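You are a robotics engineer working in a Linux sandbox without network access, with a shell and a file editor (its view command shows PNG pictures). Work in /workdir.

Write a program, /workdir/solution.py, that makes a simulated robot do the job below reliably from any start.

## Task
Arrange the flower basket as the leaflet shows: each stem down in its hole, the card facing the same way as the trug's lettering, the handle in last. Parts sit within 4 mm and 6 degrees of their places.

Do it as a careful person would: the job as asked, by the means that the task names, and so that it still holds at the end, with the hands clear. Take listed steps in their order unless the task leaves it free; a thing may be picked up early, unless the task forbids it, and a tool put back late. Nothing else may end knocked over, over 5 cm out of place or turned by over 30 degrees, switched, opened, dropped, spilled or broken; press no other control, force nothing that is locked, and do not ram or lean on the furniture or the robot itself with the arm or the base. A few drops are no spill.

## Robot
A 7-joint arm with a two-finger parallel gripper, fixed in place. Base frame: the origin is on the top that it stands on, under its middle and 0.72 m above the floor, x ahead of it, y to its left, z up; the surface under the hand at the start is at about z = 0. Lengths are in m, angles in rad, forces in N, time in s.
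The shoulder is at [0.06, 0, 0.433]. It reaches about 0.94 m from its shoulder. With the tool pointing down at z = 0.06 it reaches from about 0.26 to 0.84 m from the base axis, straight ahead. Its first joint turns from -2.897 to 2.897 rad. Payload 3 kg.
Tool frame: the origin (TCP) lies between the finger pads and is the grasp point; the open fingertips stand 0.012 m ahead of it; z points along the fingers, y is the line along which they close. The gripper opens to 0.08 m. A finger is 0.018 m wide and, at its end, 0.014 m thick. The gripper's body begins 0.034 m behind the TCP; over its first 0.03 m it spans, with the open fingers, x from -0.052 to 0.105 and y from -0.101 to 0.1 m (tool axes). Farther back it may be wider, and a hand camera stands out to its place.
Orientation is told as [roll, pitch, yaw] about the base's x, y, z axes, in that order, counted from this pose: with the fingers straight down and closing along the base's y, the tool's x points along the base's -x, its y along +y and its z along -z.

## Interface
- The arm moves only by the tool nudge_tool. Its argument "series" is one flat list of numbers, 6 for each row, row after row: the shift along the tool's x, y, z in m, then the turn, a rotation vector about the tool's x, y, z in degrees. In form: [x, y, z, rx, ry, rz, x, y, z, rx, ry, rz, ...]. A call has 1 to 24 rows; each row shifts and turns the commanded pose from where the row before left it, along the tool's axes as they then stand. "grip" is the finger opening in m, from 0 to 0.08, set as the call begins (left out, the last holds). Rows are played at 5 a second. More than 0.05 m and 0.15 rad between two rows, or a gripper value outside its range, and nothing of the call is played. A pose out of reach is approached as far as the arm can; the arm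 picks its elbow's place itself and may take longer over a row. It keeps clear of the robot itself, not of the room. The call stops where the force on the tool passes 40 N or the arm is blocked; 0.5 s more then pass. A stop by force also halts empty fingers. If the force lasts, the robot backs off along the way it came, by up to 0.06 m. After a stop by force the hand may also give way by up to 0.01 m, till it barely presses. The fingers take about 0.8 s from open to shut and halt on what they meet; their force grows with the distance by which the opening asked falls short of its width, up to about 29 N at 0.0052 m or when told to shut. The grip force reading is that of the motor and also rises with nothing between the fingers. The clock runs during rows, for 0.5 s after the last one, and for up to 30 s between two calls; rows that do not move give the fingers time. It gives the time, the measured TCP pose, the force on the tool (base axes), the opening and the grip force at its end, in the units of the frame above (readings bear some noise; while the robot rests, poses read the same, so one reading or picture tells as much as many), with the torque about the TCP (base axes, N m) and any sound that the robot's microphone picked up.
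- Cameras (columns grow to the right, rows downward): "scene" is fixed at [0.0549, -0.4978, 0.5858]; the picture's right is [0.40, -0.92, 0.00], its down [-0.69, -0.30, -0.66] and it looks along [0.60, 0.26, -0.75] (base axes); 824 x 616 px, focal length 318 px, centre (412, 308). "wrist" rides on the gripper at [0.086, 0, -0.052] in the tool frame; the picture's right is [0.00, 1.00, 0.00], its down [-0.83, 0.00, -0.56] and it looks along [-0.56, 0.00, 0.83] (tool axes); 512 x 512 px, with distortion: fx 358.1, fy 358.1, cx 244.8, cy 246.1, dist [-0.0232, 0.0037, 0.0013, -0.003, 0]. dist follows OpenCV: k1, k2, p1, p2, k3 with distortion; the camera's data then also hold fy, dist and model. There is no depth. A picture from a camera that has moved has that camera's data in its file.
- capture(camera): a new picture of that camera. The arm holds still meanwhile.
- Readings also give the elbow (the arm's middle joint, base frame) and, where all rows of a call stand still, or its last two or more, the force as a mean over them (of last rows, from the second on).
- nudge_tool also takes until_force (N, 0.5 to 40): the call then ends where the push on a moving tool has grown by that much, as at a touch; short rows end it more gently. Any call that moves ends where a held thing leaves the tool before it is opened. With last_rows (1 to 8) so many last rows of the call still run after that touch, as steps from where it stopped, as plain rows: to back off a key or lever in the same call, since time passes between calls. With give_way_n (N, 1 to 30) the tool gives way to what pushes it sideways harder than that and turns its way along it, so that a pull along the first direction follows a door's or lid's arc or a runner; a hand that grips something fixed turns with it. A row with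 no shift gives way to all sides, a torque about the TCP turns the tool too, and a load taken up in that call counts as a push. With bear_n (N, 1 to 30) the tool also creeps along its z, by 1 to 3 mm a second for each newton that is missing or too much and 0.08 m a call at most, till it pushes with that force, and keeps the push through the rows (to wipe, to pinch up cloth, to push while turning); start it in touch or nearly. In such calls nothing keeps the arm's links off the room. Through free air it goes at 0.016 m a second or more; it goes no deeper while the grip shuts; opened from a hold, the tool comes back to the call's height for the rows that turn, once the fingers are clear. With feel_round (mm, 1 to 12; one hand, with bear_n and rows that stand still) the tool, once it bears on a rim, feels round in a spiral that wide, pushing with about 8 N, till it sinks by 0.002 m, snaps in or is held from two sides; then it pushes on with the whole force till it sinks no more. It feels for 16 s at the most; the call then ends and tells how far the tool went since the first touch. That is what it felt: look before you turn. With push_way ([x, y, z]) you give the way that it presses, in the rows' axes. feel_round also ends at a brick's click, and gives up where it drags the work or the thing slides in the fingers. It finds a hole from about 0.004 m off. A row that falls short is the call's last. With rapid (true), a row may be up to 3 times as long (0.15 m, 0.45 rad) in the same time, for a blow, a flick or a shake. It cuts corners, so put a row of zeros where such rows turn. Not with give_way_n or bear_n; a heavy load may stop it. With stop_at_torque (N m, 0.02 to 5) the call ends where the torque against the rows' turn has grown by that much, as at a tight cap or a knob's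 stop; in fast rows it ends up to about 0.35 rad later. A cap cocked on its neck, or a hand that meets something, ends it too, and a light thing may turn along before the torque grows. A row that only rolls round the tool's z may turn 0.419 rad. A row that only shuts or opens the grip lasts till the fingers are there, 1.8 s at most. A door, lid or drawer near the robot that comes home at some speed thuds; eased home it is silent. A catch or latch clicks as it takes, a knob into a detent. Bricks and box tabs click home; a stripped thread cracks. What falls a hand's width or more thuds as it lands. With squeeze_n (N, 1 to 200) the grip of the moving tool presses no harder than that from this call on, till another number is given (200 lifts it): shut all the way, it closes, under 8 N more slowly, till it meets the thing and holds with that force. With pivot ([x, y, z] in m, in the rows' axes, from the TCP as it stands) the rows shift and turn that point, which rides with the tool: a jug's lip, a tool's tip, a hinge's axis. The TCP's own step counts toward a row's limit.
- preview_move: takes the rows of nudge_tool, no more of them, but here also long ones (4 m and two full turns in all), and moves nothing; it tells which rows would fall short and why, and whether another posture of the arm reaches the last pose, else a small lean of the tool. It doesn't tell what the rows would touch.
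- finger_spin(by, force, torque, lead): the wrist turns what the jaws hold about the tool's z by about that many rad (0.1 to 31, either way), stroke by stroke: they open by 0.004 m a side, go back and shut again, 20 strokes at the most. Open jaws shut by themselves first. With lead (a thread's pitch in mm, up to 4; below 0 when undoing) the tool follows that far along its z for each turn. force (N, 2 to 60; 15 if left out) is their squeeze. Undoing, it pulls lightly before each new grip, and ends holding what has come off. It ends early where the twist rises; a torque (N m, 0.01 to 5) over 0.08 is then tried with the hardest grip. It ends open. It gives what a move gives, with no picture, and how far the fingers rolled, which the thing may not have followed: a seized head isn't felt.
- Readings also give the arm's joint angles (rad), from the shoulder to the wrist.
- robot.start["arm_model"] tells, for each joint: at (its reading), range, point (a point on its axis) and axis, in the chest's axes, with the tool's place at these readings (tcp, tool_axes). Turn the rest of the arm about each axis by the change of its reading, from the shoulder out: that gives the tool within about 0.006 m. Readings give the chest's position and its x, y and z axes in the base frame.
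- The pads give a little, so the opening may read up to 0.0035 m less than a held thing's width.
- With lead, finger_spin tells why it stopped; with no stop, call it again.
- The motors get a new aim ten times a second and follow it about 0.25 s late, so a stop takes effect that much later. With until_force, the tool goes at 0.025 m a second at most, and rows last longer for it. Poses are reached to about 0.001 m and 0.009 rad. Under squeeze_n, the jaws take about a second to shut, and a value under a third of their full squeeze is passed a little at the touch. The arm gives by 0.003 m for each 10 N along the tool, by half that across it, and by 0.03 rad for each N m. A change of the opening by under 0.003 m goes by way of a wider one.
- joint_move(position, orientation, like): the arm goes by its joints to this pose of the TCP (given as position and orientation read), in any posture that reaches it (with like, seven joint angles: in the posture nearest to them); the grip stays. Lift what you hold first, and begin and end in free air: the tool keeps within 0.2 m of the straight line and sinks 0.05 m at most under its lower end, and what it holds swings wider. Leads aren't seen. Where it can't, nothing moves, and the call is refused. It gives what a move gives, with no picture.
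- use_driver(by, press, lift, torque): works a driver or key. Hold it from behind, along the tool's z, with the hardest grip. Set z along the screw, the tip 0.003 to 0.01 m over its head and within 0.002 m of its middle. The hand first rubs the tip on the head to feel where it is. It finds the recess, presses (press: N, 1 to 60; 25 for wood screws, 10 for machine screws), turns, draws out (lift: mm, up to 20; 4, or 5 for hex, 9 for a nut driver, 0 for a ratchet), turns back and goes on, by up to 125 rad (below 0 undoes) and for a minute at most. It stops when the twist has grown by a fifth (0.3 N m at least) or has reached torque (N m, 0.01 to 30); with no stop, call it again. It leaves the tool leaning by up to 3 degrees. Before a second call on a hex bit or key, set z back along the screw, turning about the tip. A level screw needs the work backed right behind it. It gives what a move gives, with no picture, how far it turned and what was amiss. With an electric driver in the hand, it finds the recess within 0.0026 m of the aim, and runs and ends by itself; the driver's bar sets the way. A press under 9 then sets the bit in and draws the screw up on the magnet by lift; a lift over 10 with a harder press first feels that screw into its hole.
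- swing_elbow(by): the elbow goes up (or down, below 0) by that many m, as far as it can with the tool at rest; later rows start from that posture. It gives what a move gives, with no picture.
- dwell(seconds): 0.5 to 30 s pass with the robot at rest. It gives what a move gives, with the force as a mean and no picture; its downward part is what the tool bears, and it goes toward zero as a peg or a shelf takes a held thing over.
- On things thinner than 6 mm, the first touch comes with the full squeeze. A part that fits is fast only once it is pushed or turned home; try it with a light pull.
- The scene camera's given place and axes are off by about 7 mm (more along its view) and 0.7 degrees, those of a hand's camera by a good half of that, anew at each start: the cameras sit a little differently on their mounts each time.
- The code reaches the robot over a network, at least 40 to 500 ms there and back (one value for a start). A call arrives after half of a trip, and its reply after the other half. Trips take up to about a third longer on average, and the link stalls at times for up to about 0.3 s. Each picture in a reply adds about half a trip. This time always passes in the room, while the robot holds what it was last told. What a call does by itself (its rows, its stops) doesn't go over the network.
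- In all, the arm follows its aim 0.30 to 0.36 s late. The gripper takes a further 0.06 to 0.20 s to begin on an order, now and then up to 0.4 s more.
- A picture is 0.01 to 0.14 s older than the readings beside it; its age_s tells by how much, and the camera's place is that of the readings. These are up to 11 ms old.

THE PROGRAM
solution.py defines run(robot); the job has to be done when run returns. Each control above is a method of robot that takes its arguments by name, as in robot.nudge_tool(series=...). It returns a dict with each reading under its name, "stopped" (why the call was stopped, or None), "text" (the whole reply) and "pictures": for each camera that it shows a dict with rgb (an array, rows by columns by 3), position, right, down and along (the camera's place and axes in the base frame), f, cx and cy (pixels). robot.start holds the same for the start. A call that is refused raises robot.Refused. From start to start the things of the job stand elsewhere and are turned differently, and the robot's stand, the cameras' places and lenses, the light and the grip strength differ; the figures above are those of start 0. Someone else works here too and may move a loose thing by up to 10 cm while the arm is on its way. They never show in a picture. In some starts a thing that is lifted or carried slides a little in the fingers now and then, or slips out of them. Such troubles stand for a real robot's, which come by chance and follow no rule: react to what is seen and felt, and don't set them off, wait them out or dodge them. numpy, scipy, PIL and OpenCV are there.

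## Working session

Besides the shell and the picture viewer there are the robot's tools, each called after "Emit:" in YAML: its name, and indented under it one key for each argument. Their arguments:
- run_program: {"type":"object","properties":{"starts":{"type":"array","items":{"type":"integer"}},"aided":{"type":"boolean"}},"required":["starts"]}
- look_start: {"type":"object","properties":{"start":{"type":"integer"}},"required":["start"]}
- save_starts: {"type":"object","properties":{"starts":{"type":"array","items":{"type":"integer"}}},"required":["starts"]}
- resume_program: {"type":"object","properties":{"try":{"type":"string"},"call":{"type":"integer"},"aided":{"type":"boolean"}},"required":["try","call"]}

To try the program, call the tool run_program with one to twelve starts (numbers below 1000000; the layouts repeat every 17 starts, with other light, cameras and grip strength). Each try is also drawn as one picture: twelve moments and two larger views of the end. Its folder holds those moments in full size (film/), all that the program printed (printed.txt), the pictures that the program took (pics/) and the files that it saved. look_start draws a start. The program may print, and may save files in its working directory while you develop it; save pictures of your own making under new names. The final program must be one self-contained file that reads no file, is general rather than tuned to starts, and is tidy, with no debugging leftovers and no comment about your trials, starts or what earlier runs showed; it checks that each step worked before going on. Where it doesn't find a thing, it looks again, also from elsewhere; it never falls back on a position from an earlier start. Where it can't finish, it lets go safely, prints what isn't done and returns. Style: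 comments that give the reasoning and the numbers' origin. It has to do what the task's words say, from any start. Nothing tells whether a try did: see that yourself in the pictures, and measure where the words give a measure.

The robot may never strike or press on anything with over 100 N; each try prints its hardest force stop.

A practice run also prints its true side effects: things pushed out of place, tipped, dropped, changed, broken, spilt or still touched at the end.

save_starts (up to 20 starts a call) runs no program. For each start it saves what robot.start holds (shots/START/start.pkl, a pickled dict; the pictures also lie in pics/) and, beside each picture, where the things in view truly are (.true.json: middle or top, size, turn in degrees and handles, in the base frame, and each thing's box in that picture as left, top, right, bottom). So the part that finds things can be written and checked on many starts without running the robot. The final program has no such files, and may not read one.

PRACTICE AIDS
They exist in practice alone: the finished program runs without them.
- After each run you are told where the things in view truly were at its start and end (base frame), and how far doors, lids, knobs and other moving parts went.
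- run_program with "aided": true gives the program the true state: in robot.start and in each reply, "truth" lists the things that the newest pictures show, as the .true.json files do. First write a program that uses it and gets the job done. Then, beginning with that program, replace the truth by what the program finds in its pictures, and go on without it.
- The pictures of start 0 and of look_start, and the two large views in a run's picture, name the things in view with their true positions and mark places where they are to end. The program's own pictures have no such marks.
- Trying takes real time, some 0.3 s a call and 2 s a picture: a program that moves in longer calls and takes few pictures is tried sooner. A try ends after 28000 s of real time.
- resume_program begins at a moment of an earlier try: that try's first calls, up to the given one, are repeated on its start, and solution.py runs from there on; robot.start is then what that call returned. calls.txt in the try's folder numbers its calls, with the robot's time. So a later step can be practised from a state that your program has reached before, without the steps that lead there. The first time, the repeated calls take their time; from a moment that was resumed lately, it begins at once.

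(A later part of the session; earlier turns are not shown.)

```bash
cd /workdir; wc -l parts/*; cat parts/80_world.py
```

```text
    14 parts/00_head.py
   116 parts/10_geometry.py
   161 parts/20_clearance.py
   454 parts/30_arm.py
   127 parts/40_picture.py
    43 parts/50_table.py
    53 parts/60_look.py
   224 parts/65_things.py
   132 parts/70_fit.py
   172 parts/72_search.py
    47 parts/75_room.py
   410 parts/80_world.py
   113 parts/82_basket.py
   338 parts/85_plan.py
   130 parts/88_gauge.py
   272 parts/90_hand.py
   237 parts/95_job.py
    13 parts/99_run.py
  3056 total


# ---------------------------------------------------------------------------------------------
# The world: finding the things, and keeping track of them.
# ---------------------------------------------------------------------------------------------

FLOWERS = (SUNFLOWER, DAISY, DAISY, RED_ROSE, RED_ROSE, PINK_ROSE, PINK_ROSE, LAVENDER, LAVENDER)
PARTS = (BRICK, HANDLE, CARD, *FLOWERS)
CARRIERS = (TRUG, RACK, BOARD, BRICK)
HOMES = {HANDLE: (0, 0.07, BOARD_TOP), CARD: (0, 0.023, BOARD_TOP)}  # on the handle board
ARM_REACH = 1.0    # nothing farther from the base than this can be picked up
NEAR = 0.38        # a picture from within this shows a thing to about 1 mm


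def note(*words):
    pass


def off_stand(places):
    return (norm(places) < ARM_REACH + 0.1) & (Obstacles([STAND]).point_gap(places) > 0)


class World:
    """What is known of the room and of the things in it, and the looking that finds it out."""

    def __init__(self, arm, eyes):
        self.arm, self.eyes = arm, eyes
        self.things, self.walls = [], Shape()
        self.held = None    # the thing in the hand, which is not among the others
        self.tight = False  # whether the hand is to get into a tight corner
        self.unseen = 0.27  # how high things not yet found may be: at first, the leaflet

    def all_of(self, *kinds):
        return [thing for thing in self.things if thing.kind in kinds]

    def one(self, kind):
        if not self.all_of(kind):
            raise Trouble(f"the {kind.name} was not found")
        return self.all_of(kind)[0]

    def home(self, kind):
        """The frame of the handle or the card in its blocks."""
        return self.one(BOARD).frame @ pose(HOMES[kind])

    def sockets(self, kind):
        """The places at which a kind of thing stands when it is down in a block, the trug or the brick."""
        places = [self.home(kind)[:3, 3]] if kind in HOMES else []
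        if kind in (HANDLE, BRICK):
            return places + [carry(self.one(TRUG).frame, (HANDLE_SEAT if kind is HANDLE else TRUG_FLOOR) * UP)]
        return places + [place for brick in self.all_of(BRICK) for place in carry(brick.frame, HOLES - HOLE_DEPTH * UP)]

    def obstacles(self, *without):
        return Obstacles([slab(0), self.walls] + self.screens(*without).shapes, self.tight)

    def vacant(self, *without):
        """A test for places that are over the table and in no known thing."""
        things, walls = self.screens(*without), Obstacles([self.walls])
        anchors = np.array([each.anchor for each in self.things if each not in without and each.kind not in CARRIERS])
        # The room's walls are drawn inward to be safe, so a thing may seem to be a little in one.
        return lambda places: (norm(places) < ARM_REACH) & (things.point_gap(places + 0.005 * UP) > 0.003) \
            & (walls.point_gap(places * (1, 1, 0)) > -0.03) & (norm(places[:, None] - anchors).min(1) > 0.016)

    # -- Looking -------------------------------------------------------------------------------

    def screens(self, *without):
        """What may stand between the camera and a thing."""
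        return Obstacles([STAND] + [thing.shape() for thing in self.things if thing not in without])

    def look(self, target, directions, costs, distances):
        return self.eyes.look(target, directions, costs, distances, self.obstacles(), self.unseen)

    def sweep(self, cells, views, distance):
        """Looks till the cells of GROUND have each been seen from so many directions."""
        spots = GROUND[::3, ::3][cells[::3, ::3]] + 0.015 * UP
        spots = spots[(norm(spots) < ARM_REACH) & (Obstacles([STAND]).point_gap(spots) > 0.02)]
        nearness = np.exp(-0.5 * (norm(spots[:, None] - spots) / (0.22 * distance)) ** 2)
        hopeless, directions = np.zeros(len(spots), bool), cone(0, 0.25, 0.5, 0.7)

        def lacking():
            count, first = np.zeros(len(spots)), np.zeros((len(spots), 3))
            for picture in self.eyes.pictures:
                way = picture.eye - spots
                new = picture.shows(picture.pixels(spots)) & (norm(way) < 1.45 * distance) \
                    & (unit(way)[:, 2] > 0.6) & ((unit(way) * first).sum(1) < 0.95)
                first[new & (count == 0)] = unit(way)[new & (count == 0)]
                count += new
            return np.maximum(views - count, 0) * ~hopeless, first

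        lack, first = lacking()
        while (nearness @ lack).max(initial=0) > 5:
            best = (nearness @ lack * (lack > 0)).argmax()
            costs = 0.8 * (1 - directions[:, 2]) + 2 * (directions @ first[best] > 0.9)
            costs += 3 * self.screens().hides(spots[best] + directions, spots[best][None])[:, 0]
            self.look(spots[best], directions, costs, distance * np.array([1, 1.15, 1.3]))
            before, (lack, first) = lack, lacking()
            note("sweep", spots[best], before.sum(), lack.sum())
            if nearness[best] @ lack > 0.7 * nearness[best] @ before:
                hopeless |= nearness[best] > 0.4
                lack[hopeless] = 0

    def near_views(self, thing, count=2):
        """Pictures of a thing from near and from different sides; it takes those that are lacking."""
        middle, screens, points = thing.middle, self.screens(thing), thing.points
        probes = carry(thing.frame, np.concatenate([inner for _, inner, _ in thing.kind.marks])[::2])

        def awkward(directions):
            own = directions @ thing.frame[:3, :3]
            return own ** 2 @ thing.kind.end_on + 0.5 * (thing.kind is CARD) * own[:, 1] \
                + 0.8 * (1 - directions[:, 2]) + 4 * screens.hides(middle + 0.3 * directions, probes).mean(1)

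        def repeated(directions, pictures):
            """A stem's slant shows only in views from different sides of it."""
            axis = thing.frame[:3, 2] * (thing.kind in FLOWERS)
            off_axis = np.eye(3) - 0.7 * np.outer(axis, axis)
            return sum((ramp(unit(directions @ off_axis) @ unit(off_axis @ (each.eye - middle)), 0.85, 0.12)
                        for each in pictures), 0)

        directions, views = cone(0, 0.3, 0.55, 0.8, 1.0), []
        costs = awkward(directions)
        for picture in showing(self.eyes.pictures, middle, NEAR):
            direction = unit(picture.eye - middle)
            if awkward(direction[None]) < costs.min() + 0.5 and repeated(direction, views) < 0.5 \
                    and picture.shows(picture.pixels(points)).mean() > 0.9:
                views.append(picture)
        for _ in range(count - len(views)):
            picture = self.look(middle, directions, costs + 3 * repeated(directions, views), (0.26, 0.31, 0.37))
            views += [picture] if picture else []
        return views

    # -- Finding -------------------------------------------------------------------------------

    def fit(self, thing, pictures, doubts, reaches, pivot=None):
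        """Fits a thing's outline, by default about its anchor, knowing what boxes may hide it."""
        boxes = Obstacles(Shape(other.shape().boxes) for other in self.things if other is not thing)
        pivot = pose(thing.kind.anchor[1]) if pivot is None else pivot
        return fit_outlines([Fit(thing, pictures, doubts, pivot, boxes)], reaches)[0]

    def stances(self, kind, frame):
        """How a thing that is roughly at a frame may stand or lie: each a frame and its doubts."""
        (x, y, z), yaw = carry(frame, kind.anchor[1]), yaw_of(frame)
        if kind in FLOWERS and abs(frame[2, 2]) < 0.45:
            head, floors = carry(frame, np.mean(kind.drum[:2]) * UP), (0, BOARD_TOP)
            frames = [lying(kind, head, np.arctan2(frame[1, 2], frame[0, 2]), floor, tip_floor)
                      for floor in floors for tip_floor in floors + (None,) * (kind in ROSES)]
            return [(each, (0.0004, 0.01, 0.01, 0.15, 0.005, 0.01)) for each in frames
                    if abs(carry(each, kind.anchor[1])[2] - z) < 0.006 and abs(each - frame)[2, 3] < 0.009]
        if frame[2, 2] < 0.7:
            return []
        if kind is BRICK:
            return [(flat_pose(x, y, yaw, z), FLAT) for z in (0, BOARD_TOP, TRUG_FLOOR)]
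        places = [place for place in self.sockets(kind) if norm(place + kind.anchor[1] - (x, y, z)) < 0.02]
        if places or kind in HOMES:
            return [(pose(place, spin(yaw * UP)), IN_SOCKET) for place in places]
        return [(flat_pose(x, y, yaw, BOARD_TOP), (0.005, 0.005, 0.0002, 0.03, 0.03, 0.01))]

    def settle(self, thing, views):
        """Sets a thing's frame to what fits some near pictures best: the frame that it has, or
        one that a search close by comes up with. Tells whether that fits well."""
        kind, before, vacant = thing.kind, thing.frame, self.vacant(thing)
        found = search(kind, views, lambda places: vacant(places) & (norm(places - thing.anchor) < 0.05))
        frames = [before] + [each.frame for _, each in found[:2]]
        frames = [frame if frame[:3, 0] @ before[:3, 0] > 0 else frame @ HALF_TURN for frame in frames]
        trials = []

        def attempt(frame, doubts, pivot, bonus):
            thing.frame = frame
            match = self.fit(thing, views, doubts, REACHES[2:] if kind.anchor[2] else REACHES, pivot)
            fit = score(kind, thing.frame, views)
            merit = (match.found - 0.3) * match.in_view + 0.2 * fit + bonus
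            trials.append((merit, match.found, fit, doubts, thing.frame))

        for frame in frames:
            attempt(frame, LOOSE, None, 0)
        # Two pictures fix a height or a tilt less well than a hole or the table does, so a
        # stance wins a tie; and what is upright at a socket can only be standing in it.
        for frame in before, max(trials, key=lambda trial: trial[0])[-1]:
            for stance, doubts in self.stances(kind, frame):
                attempt(stance, doubts, np.eye(4), 0.3 if doubts is IN_SOCKET else 0.08)
        _, found, fit, doubts, thing.frame = max(trials, key=lambda trial: trial[0])
        note("settle", thing, len(views), fit, found, np.round([t[0] for t in trials], 2))
        # Real things show over half of their outline; look-alikes in the prints under a third.
        if doubts is IN_SOCKET:
            return found > 0.35 and self.present(thing, views)
        return found > 0.45 and fit > 0.25 and not (kind is CARD and thing.frame[2, 2] > 0.9)

    def confirm(self, thing):
        """Looks at a thing from near, and sets its frame; tells whether it is there."""
        for _ in range(2):
            views, before = self.near_views(thing), Thing(thing.kind, thing.frame)
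            good = len(views) > 1 and self.settle(thing, views)
            # The views were chosen for the first guess; if that was far off, choose again.
            if not good or norm(before.anchor - thing.anchor) < 0.03 and before.frame[:3, 2] @ thing.frame[:3, 2] > 0.8:
                break
        return good and (thing.kind is not CARD or self.read(thing))

    def read(self, thing):
        """Settles which side of a thing its writing is on, looking at it squarely if need be."""
        directions, screens = cone(0, 0.3, 0.55, 0.8, 1.0, 1.15), self.screens(thing)
        for side in (1, -1):
            if tell_front(thing, self.eyes.pictures, screens):
                return True
            hidden = screens.hides(thing.anchor + directions, thing.anchor[None])[:, 0]
            self.look(thing.anchor, directions, 4 * (side * directions @ thing.frame[:3, 1] + hidden), (0.24, 0.3))
        return tell_front(thing, self.eyes.pictures, screens)

    def missing(self):
        """The kinds of the basket's parts whose places are not known, one for each part."""
        known = Counter(thing.kind for thing in self.things + [self.held] if thing)
        return list((Counter(PARTS) - known).elements())

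    def find(self, kind):
        """Searches the pictures so far for the missing things of a kind."""
        guesses = [(1, Thing(kind, self.home(kind)))] if kind in HOMES else []
        guesses += search(kind, self.eyes.pictures, self.vacant())
        # What slips out over a hole may drop into it, and then only its top part shows.
        frames = pose(np.reshape(self.sockets(kind), (-1, 1, 3)), yaws(15, 180)).reshape(-1, 4, 4)
        frames = frames[self.vacant()(carry(frames, kind.anchor[1]))]
        if len(frames):
            fits = score(replace(kind, marks=kind.marks[:1]), frames, self.eyes.pictures)
            guesses.append((fits.max() + 0.1, Thing(kind, frames[fits.argmax()])))
        guesses.sort(key=lambda guess: -guess[0])
        note("guesses", kind.name, *[fit for fit, _ in guesses])
        for fit, guess in guesses[:5]:
            if kind in self.missing() and fit > 0.3 and self.vacant()(guess.anchor[None])[0] \
                    and self.confirm(guess) and self.vacant()(guess.anchor[None])[0]:
                self.things.append(guess)

    def around(self, points, margin):
        """The cells of GROUND within a margin of some points, and inside the room."""
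        ground = GROUND + 0.015 * UP
        near = np.min([norm(ground[..., :2] - point[:2]) for point in points], 0) < margin
        return near & (Obstacles([self.walls]).point_gap(ground) > -0.02)

    # -- The first survey ----------------------------------------------------------------------

    def survey(self):
        self._find_room()
        self._calibrate()
        self._find_parts()

    def _find_room(self):
        """From high up and from over the things only, finds the big things and the walls."""
        hand = carry(self.arm.tool, lattice((-0.06, 0.11), (-0.104, 0.104), 0))
        inside = np.concatenate([hand, 0.25 * heading(np.arange(12) * np.pi / 6)])
        ground = np.zeros(GROUND.shape[:2], bool)
        # The arm hides part of the table from the scene camera, so that looks again each round.
        for turn, margin in enumerate((3, 12, 24, 40)):
            scene = self.eyes.overview()
            ground |= coloured_ground(scene)
            self.walls = fence(np.concatenate([GROUND[ground], inside]))
            self.sweep(cv2.dilate(ground.astype(np.uint8), disc(margin)) > 0, 1, 0.48)
            if turn and self._place_big_things():
                corners = np.concatenate([thing.points for thing in self.things])
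                self.walls = room(self.one(LEAFLET).frame, corners, self.eyes.pictures + [scene])
                return
        raise Trouble("the trug, the boards and the leaflet were not all found")

    def _big_things(self, find, count, level):
        """The best few things that a search finds. If too few of them score over a level, it first
        looks at those of the likeliest ones that no picture shows whole."""
        pictures, found, directions = self.eyes.pictures, find(), cone(0, 0.25, 0.5, 0.7)
        if sum(fit > level for fit, _ in found) < count:
            for fit, thing in found[:count + 1]:
                marks = carry(thing.frame, np.concatenate([points for _, *both in thing.kind.marks for points in both]))
                if fit > 0.2 and max(each.shows(each.pixels(marks)).mean() for each in pictures) < 0.95:
                    self.look(thing.anchor, directions, 0.8 * (1 - directions[:, 2]), (0.48, 0.55, 0.62))
            found = find()
        things = [thing for fit, thing in found[:count] if fit > level]
        for thing in things:
            self.fit(thing, showing(pictures, thing.points)[:6], FLAT, (0.015, 0.008, 0.004))
        note("big", *things, *[fit for fit, _ in found])
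        return things

    def _place_big_things(self):
        """Tells whether the trug, both boards and the leaflet are all found. Seen whole, each
        scores over 0.75; a blue tray next door scores up to 0.65 as a trug."""
        pictures, self.things = self.eyes.pictures, []
        self.things += self._big_things(lambda: search(TRUG, pictures, off_stand), 1, 0.72)
        boards = self._big_things(lambda: search(RACK, pictures, off_stand), 2, 0.6)
        self.things += [board for board in boards if tell_board(board, pictures) > 0.15]
        if not all(self.all_of(kind) for kind in (TRUG, RACK, BOARD)):
            return False
        others = np.array([thing.middle for thing in self.things] + [np.zeros(3)])
        self.things += self._big_things(lambda: search_leaflet(pictures, others), 1, 0.5)
        return bool(self.all_of(LEAFLET))

    def _calibrate(self):
        """The trug's sharp edges, seen from all round, show how the camera sits on the hand."""
        trug = self.one(TRUG)
        # Till they are seen, the handle and the card are taken to stand in their blocks, where
        # they are most in the way. Of the rest, a lavender in the rack is highest.
        self.things += [Thing(kind, self.home(kind)) for kind in HOMES]
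        self.unseen, directions = 0.16, cone(0, 0.25, 0.5, 0.75, 0.95)
        hidden = self.screens(trug).hides(trug.anchor + directions, trug.points).mean(1)
        for wish in unit([(0, -1, 1), (0, 0, 1), (0, 1, 1), (1, 0, 1.5), (-1, 0, 1.5)]):
            costs = 6 * (1 - directions @ trug.frame[:3, :3] @ wish) + 3 * hidden
            self.look(trug.anchor, directions, costs, (0.28, 0.34))
        match, = fit_outlines([Fit(trug, showing(self.eyes.pictures, trug.anchor), FLAT)], REACHES, self.eyes.wrist)
        note("calibrated", trug, match.found, self.eyes.wrist.error[:3, 3], turn_of(self.eyes.wrist.error[:3, :3]))
        if match.found < 0.4 or not self.read(trug):
            raise Trouble("the trug and its lettering could not be made out")

    def _find_parts(self):
        """From afar a board may be 2 cm off, so each is found again once it has been seen from near."""
        rack, board = self.one(RACK), self.one(BOARD)
        for each in rack, board:
            self.follow(each)
        for thing in self.all_of(*HOMES):
            self.near_views(thing)
        self.follow(board)
        for thing in self.all_of(*HOMES):
            if not self.confirm(thing):
                self.things.remove(thing)
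        middles = np.vstack([points for thing in self.all_of(TRUG, RACK) for points in (thing.points, thing.middle)])
        self.sweep(self.around(middles, 0.13), 2, 0.36)
        self.follow(rack)
        self._find_missing(middles, (0.13, 0.25, 0.45))

    def _find_missing(self, points, margins):
        """Searches ever farther round some points till all the basket's parts are known."""
        for margin in margins:
            if not self.missing():
                break
            self.sweep(self.around(points, margin), 2, 0.36)
            for kind in dict.fromkeys(self.missing()):
                self.find(kind)
        self.unseen = 0.08

    # -- Keeping track -------------------------------------------------------------------------

    def riders(self, base):
        """The things that stand or lie on another."""
        half, back = base.kind.shape.boxes[0][1], inverse(base.frame)
        places = [(thing, carry(back, thing.frame[:3, 3])) for thing in self.things]
        return [thing for thing, at in places if at[2] > 0.005 and (np.abs(at[:2]) < half[:2]).all()]

    def move(self, thing, frame):
        change = frame @ inverse(thing.frame)
        for each in [thing] + (self.riders(thing) if thing.kind in CARRIERS else []):
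            each.frame = change @ each.frame

    def in_trug(self, thing):
        x, y, z = carry(inverse(self.one(TRUG).frame), thing.frame[:3, 3])
        return thing.upright and abs(x) < 0.1 and abs(y) < 0.03 and 0.005 < z < 0.06

    def present(self, thing, pictures):
        """Whether a thing's colour is at its place, as far as some pictures show that."""
        points, screens = carry(thing.frame, thing.kind.marks[0][1]), self.screens(thing)
        fits = []
        for picture in pictures:
            pixels = picture.pixels(points)
            pixels = pixels[picture.shows(pixels) & ~screens.hides(picture.eye[None], points)[0]]
            fits += list(sum(picture.sample(picture.mask(colour), pixels) for colour in thing.kind.anchor[0]))
        note("present", thing, len(fits), len(points), np.mean(fits or [0]))
        # A daisy's petals, the most open of all, cover about half of their ring.
        return len(fits) < len(points) / 2 or np.mean(fits) > 0.2

    def stays(self, thing, pictures):
        """Whether some pictures show a thing at its place, or too little to say otherwise. Its
        frame takes up a small change."""
        if thing.kind in FLOWERS and self.in_trug(thing):
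            return self.present(thing, pictures)  # its green stem does not show against the brick
        if thing.kind in CARRIERS:
            doubts, pivot = (0.001, 0.001, 1e-5, 1e-5, 1e-5, 0.015), np.eye(4)
        elif thing.upright:  # in a hole it can only lean and turn
            doubts, pivot = (0.0005, 0.0005, 0.0005, 0.02, 0.02, 0.05), np.eye(4)
        else:
            doubts = (0.002, 0.002, 0.0005, 0.01, 0.01, 0.04)
            pivot = inverse(thing.frame) @ pose(thing.anchor)
        seen = Thing(thing.kind, thing.frame)
        match, = fit_outlines([Fit(seen, pictures, doubts, pivot, self.screens(thing))], REACHES[2:])
        # The handle's bar sways by 12 mm in the play of its holes.
        near = norm(seen.points - thing.points).max() < (0.016 if thing.kind is HANDLE else 0.008)
        note("stays", thing, seen, len(pictures), *match, near)
        if match.found > 0.4 and near:
            self.move(thing, seen.frame)
        # Among flowers the card's outline is hard to follow, and it has little room to move.
        if thing.kind is CARD and self.in_trug(thing) and any(map(self.in_trug, self.all_of(*FLOWERS))):
            return match.found > 0.17 or match.in_view < 0.15 or self.present(thing, pictures)
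        # Where a thing has gone, up to 12 % of its outline finds an edge by chance, of the card's a
        # third; and a long thing that has been pushed lengthwise keeps its long edges.
        levels = {CARD: 0.35} if self.in_trug(thing) else {CARD: 0.35, HANDLE: 0.4, BRICK: 0.7, BOARD: 0.7, RACK: 0.7}
        return match.found > levels.get(thing.kind, 0.17) and near or match.in_view < 0.15

    def follow(self, thing):
        """Finds a trug or a board anew near its place, and takes along what is on it."""
        found = search(thing.kind, self.eyes.pictures, lambda at: (norm(at - thing.anchor) < 0.16) & off_stand(at))
        guesses = [Thing(thing.kind, thing.frame)] + [guess for _, guess in found[:2]]
        views = showing(self.eyes.pictures, thing.anchor)[:6]
        fits = [fit_outlines([Fit(guess, views, FLAT)], REACHES)[0].found for guess in guesses]
        frame = guesses[np.argmax(fits)].frame
        note("follow", thing, *guesses, *fits)
        self.move(thing, frame if frame[:3, 0] @ thing.frame[:3, 0] > 0 else frame @ HALF_TURN)

    def review(self, place):
        """Looks afresh round a place where something was amiss, and finds what has moved or fallen."""
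        self.eyes.pictures.clear()
        self.unseen = 0.22  # the handle's height
        self.sweep(self.around(place[None], 0.16), 2, 0.38)
        for thing in sorted(self.things, key=lambda each: CARRIERS.index(each.kind) if each.kind in CARRIERS else 9):
            views = showing(self.eyes.pictures, thing.anchor, 0.55)[:4]
            if thing.kind is not LEAFLET and norm((thing.middle - place)[:2]) < 0.25 and len(views) > 1 \
                    and not self.stays(thing, views) \
                    and not (self.in_trug(thing) and self.stays(thing, self.near_views(thing))):
                if thing.kind in PARTS:
                    self.things.remove(thing)
                else:
                    self.follow(thing)
        self.unseen = 0.22 if HANDLE in self.missing() else 0.16
        self._find_missing(place[None], (0.16, 0.3, 0.5))
```

```bash
cd /workdir; cat parts/95_job.py parts/99_run.py; grep -n "def tell_board" -A45 parts/72_search.py
```

```text
# ---------------------------------------------------------------------------------------------
# The job: which part goes next, and what has to be moved first.
# ---------------------------------------------------------------------------------------------

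EASY = 2.2  # a transfer that costs more is so awkward that laying the part down anew is safer
TRIES = 10  # for each of the leaflet's places
DROP = 0.008  # where the fingers would touch the table first, they let go of a flower this high


def resting(kind, yaw):
    """How a part comes to rest on the table, with its head or its middle over the origin."""
    if kind in FLOWERS:
        return lying(kind, np.zeros(3), yaw, tip_floor=None if kind in ROSES else 0)
    on_back = pose((0, -kind.anchor[1][2], WRAP if kind is HANDLE else STEM), spin((-np.pi / 2, 0, 0)))
    return flat_pose(0, 0, yaw) @ (np.eye(4) if kind is BRICK else on_back)


def any_side_up(kind, frame):
    """A resting part's frame, with those in which it has rolled about its own z."""
    return frame @ pose(rotation=yaws(180)) if kind is CARD else twins(kind, frame)


def usual_hold(kind):
    """The hold that a part at rest on the table is best taken with."""
    if kind in FLOWERS:
        return hold_at(np.mean(kind.drum[:2]) * UP, 0, 2 * kind.drum[2] + 0.016, 0, lean=45)
    return {BRICK: HOLDS[BRICK][0], CARD: OVER_FLAT_CARD[0], HANDLE: hold_at(BAR_Z * UP, 0, 0.04, 0, roll=90)}[kind]


class Job:
    def __init__(self, robot):
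        self.arm = Arm(robot)
        self.eyes = Eyes(robot, self.arm)
        self.world = World(self.arm, self.eyes)
        self.basket, self.hand = Basket(self.world), Hand(self.arm, self.eyes, self.world)
        self.laid = Counter()  # how often each part has been laid down anew
        self.lost = Counter()  # how often the part for each slot has had to be searched for
        self.failed = []       # the tool's poses in the picks that went wrong

    # -- Choosing ------------------------------------------------------------------------------

    def grips(self, thing, rough):
        """The grips of a thing. One failure may be chance; with more, grips like it cost much more."""
        pairs = grips(thing, rough)
        tools, counts = np.reshape([tool for _, tool in pairs], (-1, 4, 4)), np.zeros(len(pairs))
        for failed in self.failed * bool(pairs):
            length, angle = gap_between(failed, tools)
            counts += (length < 0.03) & (angle < 0.3)
        return [(hold._replace(cost=hold.cost + 0.3 * count ** 2), tool) for (hold, tool), count in zip(pairs, counts)]

    def transfer(self, thing, slot, vary=False):
        """The cost, the hold and the pick that bring a thing straight to a slot, or None."""
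        obstacles, pairs = self.world.obstacles(thing), self.grips(thing, rough=False)
        if vary and pairs:
            pairs = varied(thing, pairs, obstacles)
        return pairs and best_transfer(self.arm, thing, pairs, *self.basket.goals(slot), obstacles,
                                       lambda hold: unseen_tip(hold) * (thing.kind in STEMS))

    def any_pick(self, thing, obstacles, to_lay=False):
        """A hold and a pick, however rough, that get a thing off its place, or None; if asked,
        one in which the hand stays over the table as it lays the thing down."""
        pairs = self.grips(thing, rough=True)
        if to_lay:
            frames = any_side_up(thing.kind, shifted(resting(thing.kind, 0), (0.5, 0, DROP)))
            pairs = [(hold, tool) for hold, tool in pairs if workable(frames @ hold.tool, 0.001).any()]
        found = list(itertools.islice(picks(self.arm, thing, pairs, obstacles), 1)) if pairs else []
        if pairs and (not found or to_lay and found[0][1].cost > EASY):
            found += itertools.islice(picks(self.arm, thing, varied(thing, pairs, obstacles), obstacles), 1)
        aside = [] if found or thing.upright else off_centre(pairs)
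        if aside:
            found += itertools.islice(picks(self.arm, thing, varied(thing, aside, obstacles), obstacles), 1)
        return min(found, key=lambda each: each[1].cost, default=None)

    def resting_places(self, kind, avoid=()):
        """Frames in which a part can be laid on free table and be taken again with a good hold,
        and their costs. Only the table between the base and the things is sure to be there."""
        world, axes = self.world, self.world.one(LEAFLET).frame
        known = carry(inverse(axes), np.vstack([np.zeros(3)] + [thing.points for thing in world.things]))
        low, high = known.min(0)[:2] + 0.02, known.max(0)[:2] - 0.02
        spots = carry(axes, lattice(*(np.arange(a, b, 0.025) for a, b in zip(low, high)), 0))
        obstacles = Obstacles(world.obstacles().shapes + self.basket.to_come())
        around = Obstacles(obstacles.shapes[1:])  # all but the table
        spots = spots[(around.point_gap(spots + 0.01 * UP) > 0.035) & (np.abs(norm(spots) - 0.55) < 0.27)]
        balls = Thing(kind, np.eye(4)).balls(np.eye(4))[::3]
        usual, goals, goal_costs = usual_hold(kind), [], []
        # Each a height, a slant and a cost: a flat thing may be let go aslant, with its tip on the table.
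        releases = [(0.001, 0, 0), (DROP, 0, 1)] + [(0.001, 0.5, 2), (0.001, 1, 4)] * (kind in STANDS)
        # The hold decides which headings the arm can serve, so each heading offers its best places.
        for yaw in np.arange(12) * np.pi / 6:
            frames = shifted(resting(kind, yaw), spots)
            tips = carry(inverse(axes), frames[:, :3, 3])[:, :2]
            frames = frames[((tips > low) & (tips < high)).all(1)]
            tools, free = frames @ usual.tool, around.load_gap(frames, balls)
            gaps = np.minimum(*(around.hand_gap(backed(tools, by), hand_boxes(usual.opening)) for by in (0, BACK_OFF)))
            costs = 15 * (0.06 - free) + 20 * np.maximum(0.03 - gaps, 0)
            costs[(free < 0.015) | (gaps < 0.008)] = np.inf
            for place in avoid:
                costs += 10 * np.maximum(0.3 - norm((frames[:, :3, 3] - place)[:, :2]), 0)
            own = cheapest(costs)[:75:3]
            costs = costs[own] + (self.arm.reachable(tools[own], obstacles, effort=0)[1] if len(own) else 0)
            for best, (height, slant, extra) in itertools.product(cheapest(costs)[:4], releases):
                frame = shifted(frames[own[best]], height * UP) @ pose(rotation=spin((slant, 0, 0)))
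                goals += list(any_side_up(kind, frame))
                goal_costs += [costs[best] + extra] * (len(goals) - len(goal_costs))
        return np.reshape(goals, (-1, 4, 4)), np.array(goal_costs)

    # -- Doing ---------------------------------------------------------------------------------

    @contextlib.contextmanager
    def holding(self, thing, hold, move):
        """Picks a thing up; the pick counts as failed unless all that follows it goes well."""
        self.failed.append(move.stops[1])
        self.hand.pick(thing, hold, move)
        yield
        self.failed.pop()

    def lay_anew(self, thing, avoid=(), depth=0):
        """Moves a part to free table, and before it another that is in its way; tells whether it could."""
        found = self.any_pick(thing, self.world.obstacles(thing), to_lay=True)
        if found:
            note("LAY ANEW", thing, nm(found[0]), found[1].cost)
            with self.holding(thing, *found):
                self.hand.put_down(*self.resting_places(thing.kind, avoid))
            self.laid[thing] += 1
            return True
        return depth < 2 and self.make_way(thing, avoid, depth)

    def make_way(self, thing, avoid=(), depth=0):
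        """Moves the nearest part without which a thing can be picked up; tells whether it could.
        The card comes before all flowers, so for its sake they even leave the basket again. The
        handle is hard to take up from the table, so it is laid down only as a last resort."""
        movable = self.world.all_of(*FLOWERS) if thing.kind is CARD else self.basket.loose(*FLOWERS)
        movable += self.basket.loose(HANDLE) * self.world.tight
        near = sorted((other for other in movable if other is not thing and norm(other.middle - thing.middle) < 0.3),
                      key=lambda other: norm(other.middle - thing.middle))
        for group in [[other] for other in near[:4]] + [near]:
            if group and self.any_pick(thing, self.world.obstacles(thing, *group)):
                return any(self.lay_anew(other, (*avoid, thing.middle), depth + 1) for other in group)
        return False

    def save_hemmed_in(self):
        """Moves the flowers that the growing basket would put out of reach."""
        world, basket = self.world, self.basket
        for thing in basket.loose(*FLOWERS):
            if not self.laid[thing] and Obstacles([world.one(TRUG).shape()]).point_gap(thing.points).min() < 0.2:
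                last = [slot for slot in STEPS if slot.kind is thing.kind][-1]
                now = world.obstacles(thing)
                if not self.any_pick(thing, Obstacles(now.shapes + basket.to_come(last))) and self.any_pick(thing, now):
                    self.lay_anew(thing)

    def try_to_fill(self, slot, loose):
        """Fills a slot with one of some parts, or does one thing that brings that nearer; tells
        whether there was such a thing to do. A fallen card or handle may have to be stood up first."""
        goals = [slot] + STANDS.get(slot.kind, []) * (not loose[0].upright)
        for goal, vary in itertools.product(goals, (False, True)):
            plans = [(*plan, thing) for thing in loose for plan in [self.transfer(thing, goal, vary)] if plan]
            cost, hold, pick, thing = min(plans, key=lambda plan: plan[0], default=(np.inf, None, None, None))
            note("PLAN", goal.name, cost, thing, hold and nm(hold), self.world.tight)
            awkward = cost > EASY if slot.kind in FLOWERS else goal is goals[-1] and vary and not plans
            if awkward and not (thing and self.laid[thing]) \
                    and any(self.lay_anew(each) for each in sorted(loose, key=self.laid.__getitem__)):
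                return True
            if plans:
                with self.holding(thing, hold, pick):
                    self.hand.set_in(self.basket, goal)
                self.basket.inspect(thing)
                return True
        return any(self.make_way(thing) for thing in loose)

    def advance(self, slot):
        world, loose = self.world, self.basket.loose(slot.kind)
        if not loose:
            self.lost[slot] += 1
            if self.lost[slot] > 2:
                raise Trouble(f"no {slot.kind.name} can be found")
            raise Mishap(f"no {slot.kind.name} was found", world.one(TRUG).anchor)
        try:
            if not self.try_to_fill(slot, loose):
                world.tight = True
                if not self.try_to_fill(slot, loose):
                    raise Mishap(f"the {slot.kind.name} is out of the hand's reach", loose[0].anchor)
        finally:
            world.tight = False

    def empty_hand(self):
        """Puts back what a mishap has left in the hand: standing if it can, else on the table."""
        self.hand.keep()
        thing = self.world.held
        for stand in STANDS.get(thing and thing.kind, [])[::-1]:
            try:
                return self.hand.set_in(self.basket, stand)
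            except Mishap:
                if not self.world.held:
                    raise
        if self.world.held:
            back, (goals, costs) = twins(thing.kind, thing.frame), self.resting_places(thing.kind)
            self.hand.put_down(np.concatenate([goals, back]), np.append(costs, [10] * len(back)))

    def build(self):
        """Takes the leaflet's steps in their order; a part that has come out again goes back first."""
        tries, checked, places, begun = Counter(), None, (), False
        while True:
            try:
                for place in places:
                    self.world.review(place)
                places, undone = (), self.basket.undone()
                tries[tuple(undone[:1])] += 1
                if max(tries.values()) > TRIES:
                    raise Trouble("a step failed too often")
                self.empty_hand()
                if not begun:
                    self.save_hemmed_in()
                    begun = True
                # The whole basket is checked after each row, and again at the end.
                if (not undone or undone[0] in (STEPS[6], STEPS[-1])) and checked != undone:
                    checked = undone
                    self.basket.inspect(*[self.basket.filling(each) for each in STEPS if each not in undone])
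                elif undone:
                    self.advance(undone[0])
                else:
                    return
            except Mishap as mishap:
                print(f"Trying again: {mishap}.")
                note("MISHAP", mishap)
                places = mishap.places

    def finish(self):
        """Leaves the hand empty and clear of everything."""
        for _ in range(2):
            with contextlib.suppress(Mishap, Trouble):
                self.empty_hand()
        if self.world.held:  # with no better place for it, it goes down till it touches
            self.arm.shift(-self.arm.lowest(self.arm.aim) * UP, step=0.005, until_force=TOUCH)
            self.hand.let_go(self.arm.tool @ inverse(self.hand.grasp))
        self.arm.withdraw(self.world.obstacles(), 0.25)


def run(robot):
    job = Job(robot)
    try:
        job.world.survey()
        job.build()
    except (Trouble, robot.Refused) as trouble:
        print(f"Giving up: {trouble}.")
    finally:
        job.finish()
    undone = job.basket.undone() if job.world.all_of(TRUG) else STEPS
    print("Not done: " + "; ".join(slot.name for slot in undone) if undone else "The basket is arranged.")
124:def tell_board(board, pictures):
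125-    """Settles which board it is and which way round: rails and blocks are of a redder wood."""
126-    grid = lattice(np.linspace(-0.13, 0.13, 27), np.linspace(-0.09, 0.09, 37), 0.032)
127-    red, count = np.zeros(len(grid)), np.full(len(grid), 1e-6)
128-    for picture in showing(pictures, board.frame[:3, 3], 0.65):
129-        pixels = picture.pixels(carry(board.frame, grid))
130-        r, g, b = picture.sample(picture.balanced(), pixels).T
131-        weight = picture.shows(pixels) * picture.sample(picture.mask("wood"), pixels)
132-        red += weight * np.clip((r - g) / np.maximum(r - b, 1e-3), 0, 1)
133-        count += weight
134-    seen = count > 0.5
135-    red = red[seen] / count[seen] - np.mean(red[seen] / count[seen])
136-    fits = []
137-    for kind, turn in itertools.product((RACK, BOARD), (np.eye(4), HALF_TURN)):
138-        raised = Obstacles([Thing(kind, turn).shape()]).point_gap(grid[seen]) < 0
139-        fits.append((unit(red) @ unit(raised - raised.mean()), kind, board.frame @ turn))
140-    fit, board.kind, board.frame = max(fits, key=lambda each: each[0])
141-    return fit
142-
143-
144-def inked(kind, colours):
145-    """How surely the colours along a kind's line of writing (steps x rows x 3) show it: -0.5 to 1."""
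146-    if kind is CARD:
147-        # Its print is more purple than its paper by 10 % or more; its back is even within 3 %.
148-        paper, ink = np.percentile(np.log(colours + 0.02) @ (0.5, -1, 0.5), (40, 92))
149-        return np.clip((ink - paper - 0.06) / 0.04, -0.5, 1)
150-    # From step to step along the trug's letters the red changes by 7 % or more, on its back by
151-    # under 3 %. Glare washes the red out last; where it has, a side that looks blank tells nothing.
152-    red = colours[..., 0]
153-    change = np.median(np.abs(np.diff(np.log(red + 0.1), axis=0)).max(1))
154-    return np.clip((change - 0.045) / 0.03, -0.5 * (np.median(red) < 0.85), 1)
155-
156-
157-def tell_front(thing, pictures, screens):
158-    """Turns a thing's frame so that its writing is on the -y side, if the pictures settle that;
159-    tells whether they do. It takes 550 pixels to the metre to show the writing."""
160-    votes = 0
161-    for sign, frame in ((1, thing.frame), (-1, thing.frame @ HALF_TURN)):
162-        points = carry(frame, thing.kind.writing)
163-        for picture in pictures:
164-            pixels = picture.pixels(points)
165-            facing = -frame[:3, 1] @ unit(picture.eye - points[0]) * picture.scale(points[0])
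166-            if facing > 550 and picture.shows(pixels).all() and screens.hides(picture.eye[None], points).mean() < 0.1:
167-                colours = picture.sample(cv2.GaussianBlur(picture.rgb, (0, 0), 0.7), pixels)
168-                votes += sign * inked(thing.kind, colours.reshape(-1, 5, 3))
169-    note("front", thing, votes)
```

```bash
cd /workdir; ls runs 2>/dev/null | tail -5; ls; cat tmp/g4.py; ls tmp/*.py | tail -20; d=$(ls -d */*119* */*/*119* 2>/dev/null); echo $d
```

```text
034_start122
034_start123
034_start124
034_start125
034_start126
dev
parts
pics
runs
shots
solution.py
start0
tmp
exec(open('/workdir/dev/lib.py').read())
def bycall(run,calls):
    d='/workdir/runs/'+run; W=pickle.load(open(d+'/end.pkl','rb')); cam=Camera(); cam.error=W['error']; cam.balance=W['balance']; cam.samples=[0]*99
    files=sorted(glob.glob(d+'/pics/*_wrist.png'),key=lambda f:int(os.path.basename(f).split('_')[0])); js=[json.load(open(f[:-3]+'json')) for f in files]
    E=np.array([j['position'] for j in js]); out={}
    for m in W['pics']:
        if m['call'] in calls:
            dd=norm(E-carry(m['tool'],(0.086,0,-0.052))); i=dd.argmin()
            if dd[i]>0.004: continue
            j=dict(js[i]); j['rgb']=cv2.imread(files[i])[...,::-1]; p=Picture(j,cam); p.__dict__.update(m); blank_fingers(p,p.tool,p.width); out[m['call']]=p
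    return out,W
if 'g4' in sys.argv[0]:
  P,W=bycall('033_start111',(728,743,748,751,783,786,790)); print(list(P),W['balance'])
  ims=[]
  for c in list(P)[:3]:
    p=P[c]; im=bgr(p)
    if p.held: draw(im,p,held_thing(p,HANDLE))
    ims.append(np.vstack([im,cv2.cvtColor((255*p.mask('wood').astype(float)/max(p.mask('wood').max(),1e-6)).astype(np.uint8),cv2.COLOR_GRAY2BGR)]))
  cv2.imwrite('/workdir/tmp/b.png',np.hstack(ims))
tmp/n3.py
tmp/n4.py
tmp/n5.py
tmp/p1.py
tmp/p2.py
tmp/p3.py
tmp/p4.py
tmp/p5.py
tmp/p6.py
tmp/p7.py
tmp/r1.py
tmp/ref.py
tmp/sw.py
tmp/sw2.py
tmp/sw3.py
tmp/sw4.py
tmp/v1.py
tmp/v2.py
tmp/v3.py
tmp/x_exp_carddrop.py
runs/034_start119
```

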